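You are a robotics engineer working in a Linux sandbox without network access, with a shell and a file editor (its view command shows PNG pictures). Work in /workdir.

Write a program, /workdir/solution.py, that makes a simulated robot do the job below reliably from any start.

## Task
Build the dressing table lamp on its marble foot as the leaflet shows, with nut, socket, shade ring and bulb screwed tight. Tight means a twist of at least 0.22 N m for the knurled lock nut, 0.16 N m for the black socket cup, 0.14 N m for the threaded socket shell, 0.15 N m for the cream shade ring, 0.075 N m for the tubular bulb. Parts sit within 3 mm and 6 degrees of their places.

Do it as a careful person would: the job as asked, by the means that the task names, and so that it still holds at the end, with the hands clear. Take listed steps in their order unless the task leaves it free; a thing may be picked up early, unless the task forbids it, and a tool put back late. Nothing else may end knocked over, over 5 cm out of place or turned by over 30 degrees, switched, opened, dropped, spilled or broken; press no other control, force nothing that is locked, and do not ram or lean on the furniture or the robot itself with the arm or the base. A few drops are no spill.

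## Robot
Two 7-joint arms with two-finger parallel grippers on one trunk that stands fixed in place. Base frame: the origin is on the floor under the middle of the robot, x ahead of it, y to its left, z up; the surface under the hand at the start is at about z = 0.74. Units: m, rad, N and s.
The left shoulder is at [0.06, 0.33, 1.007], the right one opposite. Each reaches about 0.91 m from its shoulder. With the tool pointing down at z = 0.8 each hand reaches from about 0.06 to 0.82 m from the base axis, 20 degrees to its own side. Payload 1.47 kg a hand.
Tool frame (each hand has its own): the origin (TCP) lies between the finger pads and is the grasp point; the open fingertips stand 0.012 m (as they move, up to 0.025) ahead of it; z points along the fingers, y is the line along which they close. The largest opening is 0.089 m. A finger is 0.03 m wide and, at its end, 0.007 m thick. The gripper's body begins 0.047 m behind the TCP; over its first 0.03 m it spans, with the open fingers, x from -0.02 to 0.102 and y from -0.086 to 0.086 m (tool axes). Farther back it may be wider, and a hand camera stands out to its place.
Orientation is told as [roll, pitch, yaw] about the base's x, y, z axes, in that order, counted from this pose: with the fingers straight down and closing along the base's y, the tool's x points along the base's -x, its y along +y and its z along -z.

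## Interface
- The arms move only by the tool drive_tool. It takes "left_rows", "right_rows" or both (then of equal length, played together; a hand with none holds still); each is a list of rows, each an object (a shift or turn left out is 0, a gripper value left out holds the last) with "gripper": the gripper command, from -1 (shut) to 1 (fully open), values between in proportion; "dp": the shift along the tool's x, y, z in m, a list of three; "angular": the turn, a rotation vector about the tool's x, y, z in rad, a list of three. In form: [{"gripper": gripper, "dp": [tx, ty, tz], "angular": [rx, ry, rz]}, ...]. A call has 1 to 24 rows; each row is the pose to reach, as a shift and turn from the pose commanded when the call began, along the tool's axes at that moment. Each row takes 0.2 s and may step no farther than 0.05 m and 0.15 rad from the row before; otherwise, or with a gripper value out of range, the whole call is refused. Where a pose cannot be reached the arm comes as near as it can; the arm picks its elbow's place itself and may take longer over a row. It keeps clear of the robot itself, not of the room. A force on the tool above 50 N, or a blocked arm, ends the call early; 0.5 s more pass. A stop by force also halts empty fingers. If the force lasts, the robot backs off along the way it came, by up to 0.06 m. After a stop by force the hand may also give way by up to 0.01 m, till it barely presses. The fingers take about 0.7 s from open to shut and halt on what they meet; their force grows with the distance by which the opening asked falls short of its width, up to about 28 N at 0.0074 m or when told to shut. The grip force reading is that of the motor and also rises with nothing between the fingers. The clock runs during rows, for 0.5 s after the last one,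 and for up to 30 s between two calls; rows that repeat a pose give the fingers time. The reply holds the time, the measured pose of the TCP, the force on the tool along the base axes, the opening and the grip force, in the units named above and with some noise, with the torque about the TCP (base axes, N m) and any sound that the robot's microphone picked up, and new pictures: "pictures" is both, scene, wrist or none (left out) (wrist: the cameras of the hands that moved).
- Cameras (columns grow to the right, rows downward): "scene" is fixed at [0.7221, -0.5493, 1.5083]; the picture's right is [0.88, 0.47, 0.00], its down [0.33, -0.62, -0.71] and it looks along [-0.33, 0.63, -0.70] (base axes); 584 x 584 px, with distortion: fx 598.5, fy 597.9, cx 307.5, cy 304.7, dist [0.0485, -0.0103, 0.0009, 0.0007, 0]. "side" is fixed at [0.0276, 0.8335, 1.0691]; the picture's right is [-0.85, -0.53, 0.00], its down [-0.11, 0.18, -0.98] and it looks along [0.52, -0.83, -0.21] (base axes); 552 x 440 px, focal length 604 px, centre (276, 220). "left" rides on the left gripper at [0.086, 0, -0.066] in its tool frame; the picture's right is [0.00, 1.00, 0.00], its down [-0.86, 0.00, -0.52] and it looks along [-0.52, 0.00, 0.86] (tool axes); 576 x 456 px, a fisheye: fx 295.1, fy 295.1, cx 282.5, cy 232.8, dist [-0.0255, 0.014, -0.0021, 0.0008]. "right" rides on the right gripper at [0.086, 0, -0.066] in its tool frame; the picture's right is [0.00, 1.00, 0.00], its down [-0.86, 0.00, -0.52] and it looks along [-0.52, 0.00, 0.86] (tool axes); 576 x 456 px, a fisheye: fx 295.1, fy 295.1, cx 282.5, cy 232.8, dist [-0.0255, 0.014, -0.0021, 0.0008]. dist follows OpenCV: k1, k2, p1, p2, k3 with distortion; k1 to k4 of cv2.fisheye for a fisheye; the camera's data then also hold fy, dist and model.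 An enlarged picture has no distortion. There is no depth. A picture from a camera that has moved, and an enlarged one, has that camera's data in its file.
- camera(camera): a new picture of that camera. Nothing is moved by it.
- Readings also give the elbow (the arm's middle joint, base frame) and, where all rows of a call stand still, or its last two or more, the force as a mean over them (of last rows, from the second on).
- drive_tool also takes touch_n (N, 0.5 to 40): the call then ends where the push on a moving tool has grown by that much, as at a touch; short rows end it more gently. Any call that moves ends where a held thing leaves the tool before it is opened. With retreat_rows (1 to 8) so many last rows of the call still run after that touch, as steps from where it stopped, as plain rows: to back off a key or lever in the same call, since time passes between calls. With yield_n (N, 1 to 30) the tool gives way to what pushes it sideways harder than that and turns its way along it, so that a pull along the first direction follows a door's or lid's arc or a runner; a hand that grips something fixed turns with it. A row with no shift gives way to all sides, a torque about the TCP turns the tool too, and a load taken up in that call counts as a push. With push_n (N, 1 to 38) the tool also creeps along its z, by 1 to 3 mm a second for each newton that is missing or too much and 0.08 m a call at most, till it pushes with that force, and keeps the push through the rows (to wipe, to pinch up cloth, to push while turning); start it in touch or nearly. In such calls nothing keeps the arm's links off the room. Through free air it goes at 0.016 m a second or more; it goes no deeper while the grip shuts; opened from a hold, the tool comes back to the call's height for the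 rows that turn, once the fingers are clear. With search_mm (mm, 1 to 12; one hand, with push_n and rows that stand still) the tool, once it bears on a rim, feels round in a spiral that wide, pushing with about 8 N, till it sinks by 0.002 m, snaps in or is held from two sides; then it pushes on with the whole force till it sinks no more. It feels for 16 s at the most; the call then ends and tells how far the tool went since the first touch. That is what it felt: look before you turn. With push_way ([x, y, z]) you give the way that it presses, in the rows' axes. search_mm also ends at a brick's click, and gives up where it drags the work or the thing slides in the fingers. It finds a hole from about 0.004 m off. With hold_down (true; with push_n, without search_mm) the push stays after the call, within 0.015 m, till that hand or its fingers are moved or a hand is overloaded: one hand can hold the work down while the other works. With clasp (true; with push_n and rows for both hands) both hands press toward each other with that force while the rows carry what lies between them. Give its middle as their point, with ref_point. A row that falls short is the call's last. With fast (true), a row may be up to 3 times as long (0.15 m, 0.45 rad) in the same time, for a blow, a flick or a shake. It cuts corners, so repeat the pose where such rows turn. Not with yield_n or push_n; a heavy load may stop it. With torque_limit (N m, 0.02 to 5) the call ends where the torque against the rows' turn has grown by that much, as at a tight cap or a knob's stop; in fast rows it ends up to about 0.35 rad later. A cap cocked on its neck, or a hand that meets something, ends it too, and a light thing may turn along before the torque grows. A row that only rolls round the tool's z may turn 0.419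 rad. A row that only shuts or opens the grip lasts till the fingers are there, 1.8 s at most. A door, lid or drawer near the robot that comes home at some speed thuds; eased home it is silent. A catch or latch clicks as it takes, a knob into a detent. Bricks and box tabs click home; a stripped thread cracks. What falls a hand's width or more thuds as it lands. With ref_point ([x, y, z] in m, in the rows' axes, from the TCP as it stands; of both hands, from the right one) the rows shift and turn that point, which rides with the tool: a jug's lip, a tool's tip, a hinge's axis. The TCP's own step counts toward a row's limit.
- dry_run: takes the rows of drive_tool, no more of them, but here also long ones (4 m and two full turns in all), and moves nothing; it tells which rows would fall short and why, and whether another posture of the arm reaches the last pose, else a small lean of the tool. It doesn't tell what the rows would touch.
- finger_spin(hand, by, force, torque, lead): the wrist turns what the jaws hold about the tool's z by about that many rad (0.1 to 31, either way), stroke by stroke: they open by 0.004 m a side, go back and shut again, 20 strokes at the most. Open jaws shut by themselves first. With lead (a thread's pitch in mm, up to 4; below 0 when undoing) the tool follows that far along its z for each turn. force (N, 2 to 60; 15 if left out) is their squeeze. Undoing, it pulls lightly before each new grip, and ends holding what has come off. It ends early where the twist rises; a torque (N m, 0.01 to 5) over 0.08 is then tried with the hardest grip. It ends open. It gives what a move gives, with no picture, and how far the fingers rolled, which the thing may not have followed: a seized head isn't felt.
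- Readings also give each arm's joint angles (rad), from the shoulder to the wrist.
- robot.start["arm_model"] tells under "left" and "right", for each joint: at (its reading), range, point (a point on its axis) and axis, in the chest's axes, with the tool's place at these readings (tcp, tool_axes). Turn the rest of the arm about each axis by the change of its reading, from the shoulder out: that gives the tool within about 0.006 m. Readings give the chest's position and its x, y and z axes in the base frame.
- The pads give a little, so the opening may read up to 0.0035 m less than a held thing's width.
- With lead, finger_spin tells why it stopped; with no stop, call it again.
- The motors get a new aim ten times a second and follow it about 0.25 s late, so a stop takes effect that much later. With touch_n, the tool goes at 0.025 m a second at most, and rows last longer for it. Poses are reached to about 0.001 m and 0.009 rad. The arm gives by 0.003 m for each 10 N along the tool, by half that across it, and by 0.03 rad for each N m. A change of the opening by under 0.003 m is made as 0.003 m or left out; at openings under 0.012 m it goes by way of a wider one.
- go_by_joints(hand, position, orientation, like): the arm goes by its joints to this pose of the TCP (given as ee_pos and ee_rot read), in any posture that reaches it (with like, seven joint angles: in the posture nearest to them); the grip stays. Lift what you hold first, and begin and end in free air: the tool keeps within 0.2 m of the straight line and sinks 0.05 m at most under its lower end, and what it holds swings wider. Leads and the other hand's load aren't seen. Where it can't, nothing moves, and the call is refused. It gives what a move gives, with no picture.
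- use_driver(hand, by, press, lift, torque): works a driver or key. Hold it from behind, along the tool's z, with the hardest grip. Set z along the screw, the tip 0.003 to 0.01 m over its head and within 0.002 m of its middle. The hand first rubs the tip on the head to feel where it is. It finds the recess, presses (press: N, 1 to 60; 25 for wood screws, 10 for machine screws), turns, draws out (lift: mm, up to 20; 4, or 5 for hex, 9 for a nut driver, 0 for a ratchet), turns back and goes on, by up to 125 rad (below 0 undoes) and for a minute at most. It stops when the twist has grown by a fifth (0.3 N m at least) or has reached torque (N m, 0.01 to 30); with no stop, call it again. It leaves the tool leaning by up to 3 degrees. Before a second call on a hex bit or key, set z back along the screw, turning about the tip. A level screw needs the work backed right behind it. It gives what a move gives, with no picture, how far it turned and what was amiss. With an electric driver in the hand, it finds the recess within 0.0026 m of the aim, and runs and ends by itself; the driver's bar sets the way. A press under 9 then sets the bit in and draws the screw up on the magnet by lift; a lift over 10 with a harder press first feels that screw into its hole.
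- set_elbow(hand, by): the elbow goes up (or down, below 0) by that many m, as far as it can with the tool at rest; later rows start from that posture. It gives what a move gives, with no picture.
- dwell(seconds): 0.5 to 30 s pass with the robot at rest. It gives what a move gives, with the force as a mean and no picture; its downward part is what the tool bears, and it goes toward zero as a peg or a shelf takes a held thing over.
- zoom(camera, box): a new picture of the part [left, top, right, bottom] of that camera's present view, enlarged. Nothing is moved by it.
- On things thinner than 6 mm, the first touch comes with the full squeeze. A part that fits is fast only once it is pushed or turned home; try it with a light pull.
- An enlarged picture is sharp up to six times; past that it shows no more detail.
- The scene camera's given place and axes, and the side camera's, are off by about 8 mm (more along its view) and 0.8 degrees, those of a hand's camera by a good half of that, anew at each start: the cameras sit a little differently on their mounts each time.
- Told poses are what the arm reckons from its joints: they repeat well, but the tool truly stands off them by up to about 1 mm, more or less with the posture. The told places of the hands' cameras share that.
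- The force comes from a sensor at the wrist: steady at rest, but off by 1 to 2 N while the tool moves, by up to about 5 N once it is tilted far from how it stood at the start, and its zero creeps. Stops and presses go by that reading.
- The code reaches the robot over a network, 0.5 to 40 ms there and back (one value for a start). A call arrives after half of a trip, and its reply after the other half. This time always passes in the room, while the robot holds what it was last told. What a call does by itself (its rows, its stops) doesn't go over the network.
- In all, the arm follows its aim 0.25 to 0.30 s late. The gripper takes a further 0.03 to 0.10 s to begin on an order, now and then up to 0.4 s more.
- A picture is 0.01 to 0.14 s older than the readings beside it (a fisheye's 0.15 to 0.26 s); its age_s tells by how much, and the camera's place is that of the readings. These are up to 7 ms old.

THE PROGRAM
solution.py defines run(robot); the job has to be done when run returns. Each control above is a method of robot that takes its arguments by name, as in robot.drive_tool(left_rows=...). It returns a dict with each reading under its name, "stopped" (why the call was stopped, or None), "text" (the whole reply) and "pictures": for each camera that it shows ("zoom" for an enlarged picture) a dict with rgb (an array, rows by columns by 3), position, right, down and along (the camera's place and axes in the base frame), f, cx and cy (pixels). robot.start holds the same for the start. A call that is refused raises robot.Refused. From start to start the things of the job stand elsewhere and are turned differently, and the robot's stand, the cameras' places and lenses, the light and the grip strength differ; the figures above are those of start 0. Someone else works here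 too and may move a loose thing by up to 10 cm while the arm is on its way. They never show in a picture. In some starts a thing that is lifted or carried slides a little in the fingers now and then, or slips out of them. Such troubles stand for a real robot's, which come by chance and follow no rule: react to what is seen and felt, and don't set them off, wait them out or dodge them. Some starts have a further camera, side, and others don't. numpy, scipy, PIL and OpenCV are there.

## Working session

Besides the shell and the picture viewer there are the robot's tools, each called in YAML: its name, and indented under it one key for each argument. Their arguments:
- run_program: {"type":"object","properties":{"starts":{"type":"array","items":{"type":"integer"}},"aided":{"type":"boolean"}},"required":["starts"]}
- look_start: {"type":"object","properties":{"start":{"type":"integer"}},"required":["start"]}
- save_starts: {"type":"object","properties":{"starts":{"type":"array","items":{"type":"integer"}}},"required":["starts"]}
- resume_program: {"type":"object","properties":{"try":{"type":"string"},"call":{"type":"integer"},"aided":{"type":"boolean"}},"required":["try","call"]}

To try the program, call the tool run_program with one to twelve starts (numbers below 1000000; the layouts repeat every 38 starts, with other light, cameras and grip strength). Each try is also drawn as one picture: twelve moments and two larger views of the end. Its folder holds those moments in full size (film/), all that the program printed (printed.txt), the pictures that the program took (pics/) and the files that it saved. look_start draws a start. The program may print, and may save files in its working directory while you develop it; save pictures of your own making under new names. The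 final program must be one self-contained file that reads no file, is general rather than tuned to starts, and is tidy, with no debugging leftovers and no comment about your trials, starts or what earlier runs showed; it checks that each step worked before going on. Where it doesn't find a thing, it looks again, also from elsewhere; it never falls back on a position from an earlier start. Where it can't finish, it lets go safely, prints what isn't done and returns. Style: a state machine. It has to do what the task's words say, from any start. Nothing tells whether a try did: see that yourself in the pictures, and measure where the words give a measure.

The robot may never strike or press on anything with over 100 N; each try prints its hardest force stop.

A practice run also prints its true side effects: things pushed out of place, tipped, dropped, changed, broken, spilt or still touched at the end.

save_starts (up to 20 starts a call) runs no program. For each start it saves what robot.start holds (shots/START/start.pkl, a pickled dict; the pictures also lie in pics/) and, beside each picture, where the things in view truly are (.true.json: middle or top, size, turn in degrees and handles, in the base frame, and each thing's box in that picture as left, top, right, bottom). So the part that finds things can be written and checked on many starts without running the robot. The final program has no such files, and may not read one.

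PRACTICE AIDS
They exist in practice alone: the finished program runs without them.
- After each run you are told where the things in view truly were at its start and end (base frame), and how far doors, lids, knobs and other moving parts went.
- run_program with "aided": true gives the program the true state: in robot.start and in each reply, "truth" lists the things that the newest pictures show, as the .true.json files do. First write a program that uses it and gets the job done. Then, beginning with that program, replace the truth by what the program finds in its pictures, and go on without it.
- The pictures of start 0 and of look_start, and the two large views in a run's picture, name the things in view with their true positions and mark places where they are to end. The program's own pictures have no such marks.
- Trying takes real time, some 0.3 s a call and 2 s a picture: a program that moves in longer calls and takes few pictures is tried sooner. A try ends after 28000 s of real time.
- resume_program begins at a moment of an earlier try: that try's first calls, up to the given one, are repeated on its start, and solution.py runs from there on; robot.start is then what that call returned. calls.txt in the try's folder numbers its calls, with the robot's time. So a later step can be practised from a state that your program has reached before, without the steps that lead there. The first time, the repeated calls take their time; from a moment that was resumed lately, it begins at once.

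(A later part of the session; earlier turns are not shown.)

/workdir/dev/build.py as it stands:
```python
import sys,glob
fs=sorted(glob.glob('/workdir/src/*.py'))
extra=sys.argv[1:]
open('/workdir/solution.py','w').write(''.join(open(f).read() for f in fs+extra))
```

run_program:
  starts: [151,153,154,156,159,162,166,168,174,175,176,179]
  aided: false

```text
start 151: the program ran to its end; ended at 1125 s after 442 calls; force stops 0; side effects: none; picture: runs/025_start151/film.png
truly, at the start (base frame, m): brass plinth middle [0.349, 0.093, 0.755], turned -179.0 degrees; teal ceramic ball middle [0.629, 0.066, 0.767], turned 70.0 degrees; brass spacer middle [0.612, 0.002, 0.754], turned -77.0 degrees; walnut drum middle [0.557, 0.176, 0.758], turned 53.0 degrees; brass spacer middle [0.656, 0.176, 0.745], turned -54.0 degrees; pink ceramic bead middle [0.369, 0.029, 0.76], turned 128.0 degrees; porcelain core middle [0.446, -0.205, 0.769], turned 75.0 degrees; brass gallery dish middle [0.637, -0.333, 0.754], turned -101.0 degrees; amber glass chimney middle [0.71, -0.165, 0.764], turned -91.0 degrees; brass crown middle [0.608, -0.055, 0.763], turned -90.0 degrees; knurled lock nut middle [0.5, 0.106, 0.754], turned 119.0 degrees; black socket cup middle [0.325, 0.158, 0.752], turned -70.0 degrees; threaded socket shell middle [0.534, -0.388, 0.767], turned 10.0 degrees; cream shade ring middle [0.372, -0.266, 0.758], turned 41.0 degrees; tubular bulb middle [0.415, -0.38, 0.783], turned -18.0 degrees; marble lamp foot middle [0.493, -0.085, 0.825], turned -90.0 degrees
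truly, at the end (base frame, m): brass plinth middle [0.493, -0.085, 0.781], turned -119.0 degrees; teal ceramic ball middle [0.493, -0.086, 0.805], turned 70.0 degrees; brass spacer middle [0.493, -0.085, 0.828], turned -77.0 degrees; walnut drum middle [0.493, -0.086, 0.842], turned 54.0 degrees; brass spacer middle [0.493, -0.085, 0.856], turned -54.0 degrees; pink ceramic bead middle [0.493, -0.086, 0.872], turned 128.0 degrees; porcelain core middle [0.493, -0.085, 0.925], turned 105.0 degrees; brass gallery dish middle [0.494, -0.085, 0.928], turned -95.0 degrees; amber glass chimney middle [0.494, -0.084, 0.968], turned 108.0 degrees; brass crown middle [0.493, -0.084, 1.018], turned -60.0 degrees; knurled lock nut middle [0.493, -0.085, 0.888], turned 97.0 degrees; black socket cup middle [0.493, -0.085, 0.906], turned -70.0 degrees; threaded socket shell middle [0.493, -0.085, 0.931], turned 9.0 degrees; cream shade ring middle [0.493, -0.085, 0.935], turned 29.0 degrees; tubular bulb middle [0.493, -0.085, 0.964], turned -23.0 degrees
The lamp is built.

start 153: the program ran to its end; ended at 1428 s after 629 calls; force stops 0; side effects: none; picture: runs/025_start153/film.png
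truly, at the start (base frame, m): brass plinth middle [0.424, 0.084, 0.755], turned -4.0 degrees; teal ceramic ball middle [0.623, 0.015, 0.767], turned -90.0 degrees; brass spacer middle [0.531, -0.023, 0.754], turned 112.0 degrees; walnut drum middle [0.65, 0.082, 0.758], turned -172.0 degrees; brass spacer middle [0.704, 0.048, 0.749], turned 3.0 degrees; pink ceramic bead middle [0.557, 0.048, 0.76], turned 151.0 degrees; porcelain core middle [0.683, -0.192, 0.769], turned 12.0 degrees; brass gallery dish middle [0.46, -0.447, 0.753], turned 162.0 degrees; amber glass chimney middle [0.744, -0.27, 0.763], turned 76.0 degrees; brass crown middle [0.677, -0.061, 0.763], turned -135.0 degrees; knurled lock nut middle [0.425, 0.013, 0.754], turned -173.0 degrees; black socket cup middle [0.338, -0.262, 0.752], turned -31.0 degrees; threaded socket shell middle [0.553, -0.353, 0.767], turned -30.0 degrees; cream shade ring middle [0.695, -0.435, 0.756], turned 12.0 degrees; tubular bulb middle [0.479, -0.38, 0.783], turned -145.0 degrees; marble lamp foot middle [0.543, -0.135, 0.825], turned -90.0 degrees
truly, at the end (base frame, m): brass plinth middle [0.543, -0.135, 0.781], turned 40.0 degrees; teal ceramic ball middle [0.544, -0.135, 0.805], turned -91.0 degrees; brass spacer middle [0.544, -0.134, 0.828], turned 126.0 degrees; walnut drum middle [0.544, -0.135, 0.842], turned -120.0 degrees; brass spacer middle [0.543, -0.135, 0.856], turned -120.0 degrees; pink ceramic bead middle [0.544, -0.134, 0.872], turned -134.0 degrees; porcelain core middle [0.543, -0.134, 0.925], turned 30.0 degrees; brass gallery dish middle [0.544, -0.134, 0.928], turned 100.0 degrees; amber glass chimney middle [0.544, -0.134, 0.968], turned -7.0 degrees; brass crown middle [0.543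, -0.135, 1.018], turned -120.0 degrees; knurled lock nut middle [0.543, -0.134, 0.888], turned -122.0 degrees; black socket cup middle [0.543, -0.134, 0.906], turned 35.0 degrees; threaded socket shell middle [0.543, -0.134, 0.931], turned -32.0 degrees; cream shade ring middle [0.543, -0.134, 0.935], turned 162.0 degrees; tubular bulb middle [0.543, -0.134, 0.964], turned -150.0 degrees
Trouble: the pink bead is not where it was.
Trouble: the lock nut has slipped out of the fingers.
Trouble: the socket cup is not where it was.
Trouble: the socket cup is hard to come by.
The lamp is built.

start 154: the program ran to its end; ended at 1346 s after 548 calls; force stops 0; side effects: none; picture: runs/025_start154/film.png
truly, at the start (base frame, m): brass plinth middle [0.558, 0.119, 0.755], turned 21.0 degrees; teal ceramic ball middle [0.641, 0.13, 0.767], turned 65.0 degrees; brass spacer middle [0.62, 0.196, 0.754], turned -119.0 degrees; walnut drum middle [0.522, 0.207, 0.758], turned 89.0 degrees; brass spacer middle [0.419, 0.116, 0.754], turned 17.0 degrees; pink ceramic bead middle [0.346, 0.106, 0.76], turned 84.0 degrees; porcelain core middle [0.323, -0.222, 0.76], turned 151.0 degrees; brass gallery dish middle [0.359, -0.312, 0.754], turned 134.0 degrees; amber glass chimney middle [0.545, -0.175, 0.791], turned -113.0 degrees; brass crown middle [0.656, -0.03, 0.759], turned -145.0 degrees; knurled lock nut middle [0.378, 0.015, 0.754], turned -90.0 degrees; black socket cup middle [0.284, -0.064, 0.752], turned -121.0 degrees; threaded socket shell middle [0.602, -0.372, 0.758], turned 175.0 degrees; cream shade ring middle [0.666, -0.202, 0.749], turned -116.0 degrees; tubular bulb middle [0.605, -0.314, 0.783], turned -118.0 degrees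; marble lamp foot middle [0.493, -0.035, 0.825], turned -90.0 degrees
truly, at the end (base frame, m): brass plinth middle [0.494, -0.035, 0.781], turned 19.0 degrees; teal ceramic ball middle [0.494, -0.035, 0.805], turned 61.0 degrees; brass spacer middle [0.494, -0.035, 0.828], turned -122.0 degrees; walnut drum middle [0.494, -0.035, 0.842], turned 87.0 degrees; brass spacer middle [0.494, -0.035, 0.856], turned 14.0 degrees; pink ceramic bead middle [0.494, -0.035, 0.872], turned 81.0 degrees; porcelain core middle [0.494, -0.035, 0.925], turned 142.0 degrees; brass gallery dish middle [0.494, -0.034, 0.928], turned 128.0 degrees; amber glass chimney middle [0.495, -0.034, 0.968], turned -113.0 degrees; brass crown middle [0.494, -0.035, 1.018], turned 151.0 degrees; knurled lock nut middle [0.494, -0.035, 0.888], turned -114.0 degrees; black socket cup middle [0.494, -0.035, 0.906], turned -123.0 degrees; threaded socket shell middle [0.494, -0.035, 0.931], turned 172.0 degrees; cream shade ring middle [0.494, -0.035, 0.935], turned -127.0 degrees; tubular bulb middle [0.494, -0.035, 0.964], turned -126.0 degrees
Trouble: the socket cup is not where it was.
Trouble: the socket cup is not where it was.
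Trouble: the socket cup is hard to come by.
The lamp is built.

start 156: the program ran to its end; ended at 1168 s after 441 calls; force stops 0; side effects: none; picture: runs/025_start156/film.png
truly, at the start (base frame, m): brass plinth middle [0.423, 0.172, 0.755], turned -44.0 degrees; teal ceramic ball middle [0.523, 0.115, 0.767], turned -90.0 degrees; brass spacer middle [0.394, 0.083, 0.754], turned 148.0 degrees; walnut drum middle [0.523, 0.205, 0.758], turned -90.0 degrees; brass spacer middle [0.406, 0.229, 0.754], turned -170.0 degrees; pink ceramic bead middle [0.458, 0.091, 0.76], turned -97.0 degrees; porcelain core middle [0.274, -0.215, 0.76], turned -138.0 degrees; brass gallery dish middle [0.351, -0.362, 0.751], turned -35.0 degrees; amber glass chimney middle [0.585, -0.148, 0.791], turned -150.0 degrees; brass crown middle [0.571, -0.003, 0.763], turned -176.0 degrees; knurled lock nut middle [0.583, 0.074, 0.754], turned 158.0 degrees; black socket cup middle [0.274, -0.055, 0.752], turned 165.0 degrees; threaded socket shell middle [0.422, -0.238, 0.767], turned 174.0 degrees; cream shade ring middle [0.58, -0.247, 0.758], turned -30.0 degrees; tubular bulb middle [0.611, -0.357, 0.774], turned 155.0 degrees; marble lamp foot middle [0.443, -0.035, 0.825], turned -90.0 degrees
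truly, at the end (base frame, m): brass plinth middle [0.443, -0.035, 0.781], turned -44.0 degrees; teal ceramic ball middle [0.444, -0.035, 0.805], turned -90.0 degrees; brass spacer middle [0.444, -0.035, 0.856], turned 148.0 degrees; walnut drum middle [0.443, -0.035, 0.842], turned -90.0 degrees; brass spacer middle [0.444, -0.035, 0.828], turned -171.0 degrees; pink ceramic bead middle [0.444, -0.035, 0.872], turned -97.0 degrees; porcelain core middle [0.443, -0.035, 0.925], turned -102.0 degrees; brass gallery dish middle [0.444, -0.034, 0.928], turned -37.0 degrees; amber glass chimney middle [0.444, -0.035, 0.968], turned -150.0 degrees; brass crown middle [0.444, -0.035, 1.018], turned -176.0 degrees; knurled lock nut middle [0.443, -0.035, 0.888], turned 135.0 degrees; black socket cup middle [0.443, -0.035, 0.906], turned 172.0 degrees; threaded socket shell middle [0.443, -0.035, 0.931], turned 174.0 degrees; cream shade ring middle [0.443, -0.035, 0.935], turned -39.0 degrees; tubular bulb middle [0.443, -0.035, 0.964], turned 150.0 degrees; yellow t-shirt middle [0.6, -0.578, 0.775], its own corners (two of the hem, then the upper outer ends) [[0.574, -0.536, 0.741], [0.611, -0.575, 0.741], [0.573, -0.691, 0.741], [0.564, -0.608, 0.741]], the middle of its top edge [0.579, -0.61, 0.798], 16% lying open
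The lamp is built.

start 159: the program ran to its end; ended at 1268 s after 498 calls; force stops 0; side effects: none; picture: runs/025_start159/film.png
truly, at the start (base frame, m): brass plinth middle [0.298, 0.138, 0.755], turned -134.0 degrees; teal ceramic ball middle [0.61, 0.17, 0.763], turned -9.0 degrees; brass spacer middle [0.597, -0.072, 0.752], turned -122.0 degrees; walnut drum middle [0.531, 0.162, 0.758], turned 125.0 degrees; brass spacer middle [0.47, 0.158, 0.754], turned -7.0 degrees; pink ceramic bead middle [0.421, 0.095, 0.76], turned -13.0 degrees; porcelain core middle [0.315, -0.14, 0.769], turned -52.0 degrees; brass gallery dish middle [0.311, -0.396, 0.754], turned 36.0 degrees; amber glass chimney middle [0.586, -0.234, 0.791], turned -66.0 degrees; brass crown middle [0.611, 0.076, 0.758], turned -42.0 degrees; knurled lock nut middle [0.297, 0.037, 0.754], turned 48.0 degrees; black socket cup middle [0.509, -0.202, 0.761], turned 73.0 degrees; threaded socket shell middle [0.603, -0.414, 0.758], turned 102.0 degrees; cream shade ring middle [0.345, -0.238, 0.758], turned -17.0 degrees; tubular bulb middle [0.511, -0.265, 0.783], turned -113.0 degrees; marble lamp foot middle [0.443, -0.085, 0.825], turned -90.0 degrees
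truly, at the end (base frame, m): brass plinth middle [0.442, -0.085, 0.781], turned -135.0 degrees; teal ceramic ball middle [0.443, -0.086, 0.805], turned 2.0 degrees; brass spacer middle [0.443, -0.085, 0.856], turned -74.0 degrees; walnut drum middle [0.443, -0.085, 0.842], turned 124.0 degrees; brass spacer middle [0.443, -0.086, 0.828], turned -7.0 degrees; pink ceramic bead middle [0.443, -0.085, 0.872], turned -15.0 degrees; porcelain core middle [0.443, -0.085, 0.925], turned -22.0 degrees; brass gallery dish middle [0.444, -0.084, 0.928], turned 6.0 degrees; amber glass chimney middle [0.443, -0.084, 0.968], turned -66.0 degrees; brass crown middle [0.443, -0.085, 1.018], turned 48.0 degrees; knurled lock nut middle [0.443, -0.085, 0.888], turned 34.0 degrees; black socket cup middle [0.443, -0.085, 0.906], turned 73.0 degrees; threaded socket shell middle [0.443, -0.085, 0.931], turned 100.0 degrees; cream shade ring middle [0.443, -0.085, 0.935], turned -31.0 degrees; tubular bulb middle [0.443, -0.085, 0.964], turned -119.0 degrees
The lamp is built.

start 162: the program ran to its end; ended at 1301 s after 537 calls; force stops 0; side effects: none; picture: runs/025_start162/film.png
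truly, at the start (base frame, m): brass plinth middle [0.374, 0.243, 0.755], turned -177.0 degrees; teal ceramic ball middle [0.523, 0.165, 0.767], turned -90.0 degrees; brass spacer middle [0.599, 0.175, 0.751], turned 59.0 degrees; walnut drum middle [0.513, 0.242, 0.758], turned -163.0 degrees; brass spacer middle [0.322, 0.182, 0.754], turned -36.0 degrees; pink ceramic bead middle [0.441, 0.134, 0.76], turned -76.0 degrees; porcelain core middle [0.554, -0.033, 0.769], turned 123.0 degrees; brass gallery dish middle [0.54, -0.288, 0.754], turned -153.0 degrees; amber glass chimney middle [0.313, -0.055, 0.791], turned -10.0 degrees; brass crown middle [0.558, 0.045, 0.763], turned -90.0 degrees; knurled lock nut middle [0.308, 0.017, 0.754], turned 102.0 degrees; black socket cup middle [0.248, -0.172, 0.752], turned -2.0 degrees; threaded socket shell middle [0.308, -0.312, 0.758], turned 24.0 degrees; cream shade ring middle [0.481, -0.144, 0.758], turned 18.0 degrees; tubular bulb middle [0.365, -0.213, 0.783], turned -108.0 degrees; marble lamp foot middle [0.443, 0.015, 0.825], turned -90.0 degrees
truly, at the end (base frame, m): brass plinth middle [0.442, 0.014, 0.781], turned -177.0 degrees; teal ceramic ball middle [0.442, 0.015, 0.805], turned -90.0 degrees; brass spacer middle [0.443, 0.014, 0.856], turned -140.0 degrees; walnut drum middle [0.442, 0.015, 0.842], turned -93.0 degrees; brass spacer middle [0.442, 0.015, 0.828], turned -37.0 degrees; pink ceramic bead middle [0.443, 0.014, 0.872], turned -77.0 degrees; porcelain core middle [0.443, 0.015, 0.925], turned 105.0 degrees; brass gallery dish middle [0.443, 0.015, 0.928], turned -150.0 degrees; amber glass chimney middle [0.444, 0.015, 0.968], turned -11.0 degrees; brass crown middle [0.444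, 0.014, 1.018], turned -90.0 degrees; knurled lock nut middle [0.443, 0.015, 0.888], turned 88.0 degrees; black socket cup middle [0.443, 0.015, 0.906], turned 110.0 degrees; threaded socket shell middle [0.443, 0.015, 0.931], turned 22.0 degrees; cream shade ring middle [0.443, 0.015, 0.935], turned 4.0 degrees; tubular bulb middle [0.443, 0.015, 0.964], turned -113.0 degrees; yellow t-shirt middle [0.6, -0.528, 0.775], its own corners (two of the hem, then the upper outer ends) [[0.574, -0.486, 0.741], [0.611, -0.525, 0.741], [0.573, -0.641, 0.741], [0.564, -0.558, 0.741]], the middle of its top edge [0.579, -0.56, 0.798], 16% lying open
Trouble: the walnut drum is not where it was.
The lamp is built.

start 166: the program ran to its end; ended at 1263 s after 507 calls; force stops 0; side effects: none; picture: runs/025_start166/film.png
truly, at the start (base frame, m): brass plinth middle [0.246, 0.061, 0.755], turned 1.0 degrees; teal ceramic ball middle [0.252, 0.13, 0.767], turned 168.0 degrees; brass spacer middle [0.443, 0.12, 0.754], turned -67.0 degrees; walnut drum middle [0.507, 0.129, 0.758], turned -9.0 degrees; brass spacer middle [0.503, 0.005, 0.754], turned 22.0 degrees; pink ceramic bead middle [0.351, 0.104, 0.76], turned -46.0 degrees; porcelain core middle [0.211, -0.095, 0.75], turned -84.0 degrees; brass gallery dish middle [0.571, -0.321, 0.745], turned -165.0 degrees; amber glass chimney middle [0.532, -0.143, 0.791], turned 89.0 degrees; brass crown middle [0.508, -0.055, 0.763], turned -90.0 degrees; knurled lock nut middle [0.413, 0.069, 0.754], turned -2.0 degrees; black socket cup middle [0.19, -0.148, 0.752], turned 113.0 degrees; threaded socket shell middle [0.263, -0.356, 0.767], turned 130.0 degrees; cream shade ring middle [0.41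, -0.263, 0.758], turned 143.0 degrees; tubular bulb middle [0.271, -0.414, 0.774], turned -80.0 degrees; marble lamp foot middle [0.393, -0.085, 0.825], turned -90.0 degrees
truly, at the end (base frame, m): brass plinth middle [0.394, -0.085, 0.781], turned -14.0 degrees; teal ceramic ball middle [0.394, -0.085, 0.805], turned 169.0 degrees; brass spacer middle [0.394, -0.085, 0.856], turned -67.0 degrees; walnut drum middle [0.393, -0.085, 0.842], turned -9.0 degrees; brass spacer middle [0.394, -0.085, 0.828], turned 22.0 degrees; pink ceramic bead middle [0.394, -0.085, 0.872], turned -46.0 degrees; porcelain core middle [0.393, -0.085, 0.925], turned -18.0 degrees; brass gallery dish middle [0.393, -0.085, 0.928], turned -169.0 degrees; amber glass chimney middle [0.394, -0.085, 0.968], turned 89.0 degrees; brass crown middle [0.394, -0.085, 1.018], turned -90.0 degrees; knurled lock nut middle [0.393, -0.085, 0.888], turned -19.0 degrees; black socket cup middle [0.393, -0.085, 0.906], turned 167.0 degrees; threaded socket shell middle [0.393, -0.085, 0.931], turned 137.0 degrees; cream shade ring middle [0.393, -0.085, 0.935], turned 127.0 degrees; tubular bulb middle [0.393, -0.085, 0.964], turned -85.0 degrees; yellow t-shirt middle [0.55, -0.628, 0.775], its own corners (two of the hem, then the upper outer ends) [[0.524, -0.586, 0.741], [0.561, -0.625, 0.741], [0.523, -0.741, 0.741], [0.514, -0.658, 0.741]], the middle of its top edge [0.529, -0.66, 0.798], 16% lying open
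The lamp is built.

start 168: the program ran to its end; ended at 1323 s after 527 calls; force stops 0; side effects: none; picture: runs/025_start168/film.png
truly, at the start (base frame, m): brass plinth middle [0.351, 0.066, 0.755], turned 130.0 degrees; teal ceramic ball middle [0.52, 0.034, 0.767], turned -14.0 degrees; brass spacer middle [0.647, 0.133, 0.752], turned -157.0 degrees; walnut drum middle [0.485, 0.177, 0.758], turned 110.0 degrees; brass spacer middle [0.41, 0.03, 0.754], turned -96.0 degrees; pink ceramic bead middle [0.364, -0.054, 0.76], turned -176.0 degrees; porcelain core middle [0.327, -0.281, 0.76], turned 84.0 degrees; brass gallery dish middle [0.429, -0.244, 0.754], turned 0.0 degrees; amber glass chimney middle [0.527, -0.234, 0.791], turned 19.0 degrees; brass crown middle [0.661, 0.049, 0.758], turned 72.0 degrees; knurled lock nut middle [0.494, 0.114, 0.754], turned 98.0 degrees; black socket cup middle [0.698, -0.184, 0.752], turned -73.0 degrees; threaded socket shell middle [0.483, -0.324, 0.767], turned 147.0 degrees; cream shade ring middle [0.657, -0.339, 0.755], turned 170.0 degrees; tubular bulb middle [0.678, -0.252, 0.774], turned 165.0 degrees; marble lamp foot middle [0.493, -0.085, 0.825], turned -90.0 degrees
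truly, at the end (base frame, m): brass plinth middle [0.493, -0.084, 0.781], turned 131.0 degrees; teal ceramic ball middle [0.493, -0.084, 0.805], turned -14.0 degrees; brass spacer middle [0.493, -0.084, 0.856], turned -8.0 degrees; walnut drum middle [0.493, -0.085, 0.842], turned 109.0 degrees; brass spacer middle [0.493, -0.085, 0.828], turned -97.0 degrees; pink ceramic bead middle [0.493, -0.085, 0.872], turned -177.0 degrees; porcelain core middle [0.493, -0.085, 0.925], turned 117.0 degrees; brass gallery dish middle [0.493, -0.085, 0.928], turned -3.0 degrees; amber glass chimney middle [0.494, -0.085, 0.968], turned 19.0 degrees; brass crown middle [0.493, -0.085, 1.018], turned 139.0 degrees; knurled lock nut middle [0.493, -0.085, 0.888], turned 84.0 degrees; black socket cup middle [0.493, -0.085, 0.906], turned -148.0 degrees; threaded socket shell middle [0.493, -0.085, 0.931], turned 142.0 degrees; cream shade ring middle [0.493, -0.085, 0.935], turned 178.0 degrees; tubular bulb middle [0.493, -0.085, 0.964], turned 160.0 degrees
The lamp is built.

start 174: the program ran to its end; ended at 1428 s after 593 calls; force stops 0; side effects: none; picture: runs/025_start174/film.png
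truly, at the start (base frame, m): brass plinth middle [0.526, 0.267, 0.755], turned -6.0 degrees; teal ceramic ball middle [0.453, 0.167, 0.767], turned 76.0 degrees; brass spacer middle [0.528, 0.172, 0.754], turned 86.0 degrees; walnut drum middle [0.608, 0.229, 0.754], turned -65.0 degrees; brass spacer middle [0.289, 0.161, 0.752], turned 99.0 degrees; pink ceramic bead middle [0.586, 0.135, 0.76], turned 173.0 degrees; porcelain core middle [0.555, -0.01, 0.769], turned 155.0 degrees; brass gallery dish middle [0.342, -0.144, 0.754], turned 97.0 degrees; amber glass chimney middle [0.648, -0.1, 0.763], turned 92.0 degrees; brass crown middle [0.558, 0.045, 0.763], turned -90.0 degrees; knurled lock nut middle [0.289, 0.244, 0.752], turned 164.0 degrees; black socket cup middle [0.657, -0.017, 0.752], turned 90.0 degrees; threaded socket shell middle [0.478, -0.186, 0.767], turned -96.0 degrees; cream shade ring middle [0.585, -0.289, 0.757], turned -161.0 degrees; tubular bulb middle [0.497, -0.313, 0.774], turned 12.0 degrees; marble lamp foot middle [0.443, 0.015, 0.825], turned -90.0 degrees
truly, at the end (base frame, m): brass plinth middle [0.442, 0.015, 0.781], turned -8.0 degrees; teal ceramic ball middle [0.443, 0.015, 0.805], turned 75.0 degrees; brass spacer middle [0.443, 0.015, 0.828], turned 85.0 degrees; walnut drum middle [0.443, 0.015, 0.842], turned -74.0 degrees; brass spacer middle [0.443, 0.015, 0.856], turned -50.0 degrees; pink ceramic bead middle [0.442, 0.015, 0.872], turned 171.0 degrees; porcelain core middle [0.443, 0.015, 0.925], turned 113.0 degrees; brass gallery dish middle [0.443, 0.015, 0.928], turned 91.0 degrees; amber glass chimney middle [0.443, 0.015, 0.968], turned 2.0 degrees; brass crown middle [0.443, 0.014, 1.018], turned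 -90.0 degrees; knurled lock nut middle [0.443, 0.015, 0.888], turned -64.0 degrees; black socket cup middle [0.443, 0.015, 0.906], turned -153.0 degrees; threaded socket shell middle [0.443, 0.015, 0.931], turned -99.0 degrees; cream shade ring middle [0.443, 0.015, 0.935], turned -55.0 degrees; tubular bulb middle [0.443, 0.015, 0.964], turned 7.0 degrees; yellow t-shirt middle [0.6, -0.528, 0.775], its own corners (two of the hem, then the upper outer ends) [[0.574, -0.486, 0.741], [0.611, -0.525, 0.741], [0.573, -0.641, 0.741], [0.564, -0.558, 0.741]], the middle of its top edge [0.579, -0.56, 0.798], 16% lying open
Trouble: the socket cup is hard to come by.
The lamp is built.

start 175: the program ran to its end; ended at 1268 s after 481 calls; force stops 0; side effects: none; picture: runs/025_start175/film.png
truly, at the start (base frame, m): brass plinth middle [0.3, 0.214, 0.755], turned 42.0 degrees; teal ceramic ball middle [0.61, 0.189, 0.763], turned -15.0 degrees; brass spacer middle [0.289, 0.148, 0.752], turned 23.0 degrees; walnut drum middle [0.401, 0.178, 0.758], turned -9.0 degrees; brass spacer middle [0.385, 0.114, 0.754], turned -106.0 degrees; pink ceramic bead middle [0.458, 0.095, 0.76], turned 28.0 degrees; porcelain core middle [0.581, -0.11, 0.769], turned -131.0 degrees; brass gallery dish middle [0.545, -0.231, 0.754], turned 3.0 degrees; amber glass chimney middle [0.667, 0.088, 0.763], turned 83.0 degrees; brass crown middle [0.558, 0.008, 0.763], turned 0.0 degrees; knurled lock nut middle [0.471, 0.169, 0.754], turned 99.0 degrees; black socket cup middle [0.301, -0.159, 0.761], turned 0.0 degrees; threaded socket shell middle [0.474, -0.197, 0.767], turned -116.0 degrees; cream shade ring middle [0.461, -0.282, 0.758], turned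 -72.0 degrees; tubular bulb middle [0.51, -0.339, 0.783], turned -24.0 degrees; marble lamp foot middle [0.443, -0.035, 0.825], turned -90.0 degrees
truly, at the end (base frame, m): brass plinth middle [0.442, -0.034, 0.781], turned 38.0 degrees; teal ceramic ball middle [0.442, -0.035, 0.805], turned -86.0 degrees; brass spacer middle [0.442, -0.034, 0.828], turned 75.0 degrees; walnut drum middle [0.442, -0.034, 0.842], turned -14.0 degrees; brass spacer middle [0.442, -0.035, 0.856], turned -111.0 degrees; pink ceramic bead middle [0.442, -0.035, 0.872], turned 23.0 degrees; porcelain core middle [0.442, -0.034, 0.925], turned 171.0 degrees; brass gallery dish middle [0.443, -0.034, 0.928], turned 5.0 degrees; amber glass chimney middle [0.442, -0.035, 0.968], turned -98.0 degrees; brass crown middle [0.442, -0.035, 1.018], turned 0.0 degrees; knurled lock nut middle [0.442, -0.034, 0.888], turned 70.0 degrees; black socket cup middle [0.442, -0.034, 0.906], turned -4.0 degrees; threaded socket shell middle [0.442, -0.034, 0.931], turned -116.0 degrees; cream shade ring middle [0.442, -0.034, 0.935], turned -78.0 degrees; tubular bulb middle [0.442, -0.034, 0.964], turned -29.0 degrees; yellow t-shirt middle [0.6, -0.578, 0.775], its own corners (two of the hem, then the upper outer ends) [[0.574, -0.536, 0.741], [0.611, -0.575, 0.741], [0.573, -0.691, 0.741], [0.564, -0.608, 0.741]], the middle of its top edge [0.579, -0.61, 0.798], 16% lying open
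The lamp is built.

start 176: the program ran to its end; ended at 1287 s after 502 calls; force stops 0; side effects: none; picture: runs/025_start176/film.png
truly, at the start (base frame, m): brass plinth middle [0.421, 0.073, 0.755], turned 17.0 degrees; teal ceramic ball middle [0.625, -0.027, 0.767], turned 74.0 degrees; brass spacer middle [0.475, 0.108, 0.754], turned -77.0 degrees; walnut drum middle [0.593, 0.117, 0.758], turned -36.0 degrees; brass spacer middle [0.593, 0.048, 0.754], turned 150.0 degrees; pink ceramic bead middle [0.528, 0.074, 0.76], turned -90.0 degrees; porcelain core middle [0.3, -0.224, 0.751], turned 80.0 degrees; brass gallery dish middle [0.432, -0.372, 0.754], turned -3.0 degrees; amber glass chimney middle [0.716, -0.135, 0.764], turned 78.0 degrees; brass crown middle [0.608, -0.105, 0.763], turned -90.0 degrees; knurled lock nut middle [0.352, -0.074, 0.754], turned 104.0 degrees; black socket cup middle [0.533, -0.265, 0.761], turned -64.0 degrees; threaded socket shell middle [0.585, -0.348, 0.767], turned 61.0 degrees; cream shade ring middle [0.655, -0.296, 0.755], turned 100.0 degrees; tubular bulb middle [0.631, -0.414, 0.783], turned 124.0 degrees; marble lamp foot middle [0.493, -0.135, 0.825], turned -90.0 degrees
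truly, at the end (base frame, m): brass plinth middle [0.492, -0.135, 0.781], turned 91.0 degrees; teal ceramic ball middle [0.493, -0.134, 0.805], turned 74.0 degrees; brass spacer middle [0.494, -0.135, 0.856], turned -78.0 degrees; walnut drum middle [0.493, -0.135, 0.842], turned -36.0 degrees; brass spacer middle [0.494, -0.135, 0.828], turned 165.0 degrees; pink ceramic bead middle [0.494, -0.135, 0.872], turned -90.0 degrees; porcelain core middle [0.493, -0.135, 0.925], turned 23.0 degrees; brass gallery dish middle [0.493, -0.134, 0.928], turned -18.0 degrees; amber glass chimney middle [0.494, -0.136, 0.968], turned 158.0 degrees; brass crown middle [0.494, -0.136, 1.018], turned -90.0 degrees; knurled lock nut middle [0.493, -0.135, 0.888], turned 84.0 degrees; black socket cup middle [0.493, -0.135, 0.906], turned -62.0 degrees; threaded socket shell middle [0.493, -0.135, 0.931], turned 55.0 degrees; cream shade ring middle [0.493, -0.135, 0.935], turned 63.0 degrees; tubular bulb middle [0.493, -0.135, 0.964], turned 119.0 degrees
The lamp is built.

start 179: the program ran to its end; ended at 1218 s after 494 calls; force stops 0; side effects: none; picture: runs/025_start179/film.png
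truly, at the start (base frame, m): brass plinth middle [0.699, -0.034, 0.753], turned 172.0 degrees; teal ceramic ball middle [0.561, 0.158, 0.767], turned -60.0 degrees; brass spacer middle [0.699, 0.161, 0.751], turned -92.0 degrees; walnut drum middle [0.473, 0.14, 0.758], turned -171.0 degrees; brass spacer middle [0.419, 0.034, 0.754], turned -17.0 degrees; pink ceramic bead middle [0.702, 0.066, 0.757], turned 32.0 degrees; porcelain core middle [0.495, -0.193, 0.769], turned 16.0 degrees; brass gallery dish middle [0.434, -0.381, 0.754], turned -64.0 degrees; amber glass chimney middle [0.676, -0.193, 0.791], turned -4.0 degrees; brass crown middle [0.551, 0.077, 0.763], turned 70.0 degrees; knurled lock nut middle [0.397, 0.092, 0.754], turned 35.0 degrees; black socket cup middle [0.4, -0.123, 0.761], turned 56.0 degrees; threaded socket shell middle [0.57, -0.33, 0.767], turned 77.0 degrees; cream shade ring middle [0.621, -0.406, 0.755], turned -136.0 degrees; tubular bulb middle [0.731, -0.268, 0.774], turned -118.0 degrees; marble lamp foot middle [0.543, -0.085, 0.825], turned -90.0 degrees
truly, at the end (base frame, m): brass plinth middle [0.543, -0.085, 0.781], turned -104.0 degrees; teal ceramic ball middle [0.543, -0.085, 0.805], turned -1.0 degrees; brass spacer middle [0.543, -0.085, 0.856], turned -49.0 degrees; walnut drum middle [0.543, -0.085, 0.842], turned -171.0 degrees; brass spacer middle [0.543, -0.084, 0.828], turned -17.0 degrees; pink ceramic bead middle [0.543, -0.085, 0.872], turned 75.0 degrees; porcelain core middle [0.543, -0.085, 0.925], turned -39.0 degrees; brass gallery dish middle [0.543, -0.086, 0.928], turned -74.0 degrees; amber glass chimney middle [0.543, -0.086, 0.968], turned -4.0 degrees; brass crown middle [0.543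, -0.085, 1.018], turned 160.0 degrees; knurled lock nut middle [0.543, -0.085, 0.888], turned 13.0 degrees; black socket cup middle [0.543, -0.085, 0.906], turned 56.0 degrees; threaded socket shell middle [0.543, -0.085, 0.931], turned 78.0 degrees; cream shade ring middle [0.543, -0.085, 0.935], turned -64.0 degrees; tubular bulb middle [0.543, -0.085, 0.964], turned -129.0 degrees
The lamp is built.
```

```bash
cd /workdir; ls; ls runs | tail -20; wc -l solution.py; cp solution.py /tmp/solution_025.py; python3 dev/build.py; cmp solution.py /tmp/solution_025.py && echo same
```

```text
data
dev
pics
runs
shots
solution.py
src
start0
024_start112
024_start113
024_start114
024_start117
024_start119
024_start120
024_start132
024_start134
025_start151
025_start153
025_start154
025_start156
025_start159
025_start162
025_start166
025_start168
025_start174
025_start175
025_start176
025_start179
2191 solution.py
same
```

View /workdir/runs/025_start153/film.png

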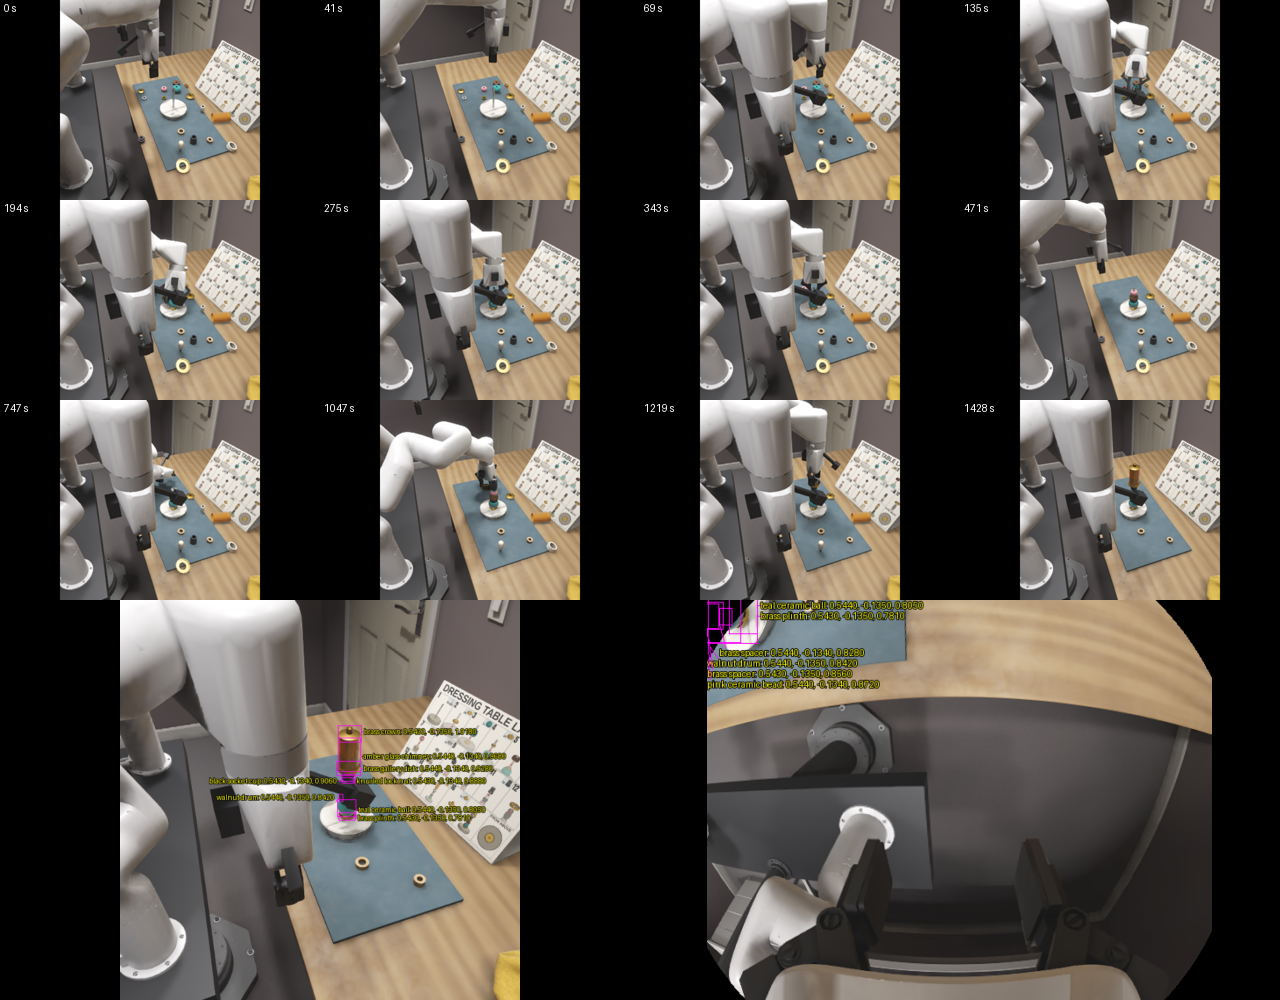

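```bash
cd /workdir; for s in 153 154 174; do echo "== $s"; cat runs/025_start$s/printed.txt | cut -c1-200; wc -l runs/025_start$s/calls.txt; ls runs/025_start$s; done; wc -l src/*.py; head -3 runs/025_start153/calls.txt | cut -c1-300
```

```text
== 153
Trouble: the pink bead is not where it was.
Trouble: the lock nut has slipped out of the fingers.
Trouble: the socket cup is not where it was.
Trouble: the socket cup is hard to come by.
The lamp is built.
628 runs/025_start153/calls.txt
calls.txt
film
film.png
pics
printed.txt
solution.py
== 154
Trouble: the socket cup is not where it was.
Trouble: the socket cup is not where it was.
Trouble: the socket cup is hard to come by.
The lamp is built.
547 runs/025_start154/calls.txt
calls.txt
film
film.png
pics
printed.txt
solution.py
== 174
Trouble: the socket cup is hard to come by.
The lamp is built.
592 runs/025_start174/calls.txt
calls.txt
film
film.png
pics
printed.txt
solution.py
   160 src/a_base.py
   398 src/b_parts.py
   105 src/c_sight.py
   155 src/c_tell.py
   348 src/d_arm.py
   197 src/e_bench.py
   284 src/f_plans.py
   101 src/g_look.py
   443 src/h_job.py
  2191 total
1 1.2 s drive_tool
2 3.8 s go_by_joints
3 5.0 s drive_tool
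```

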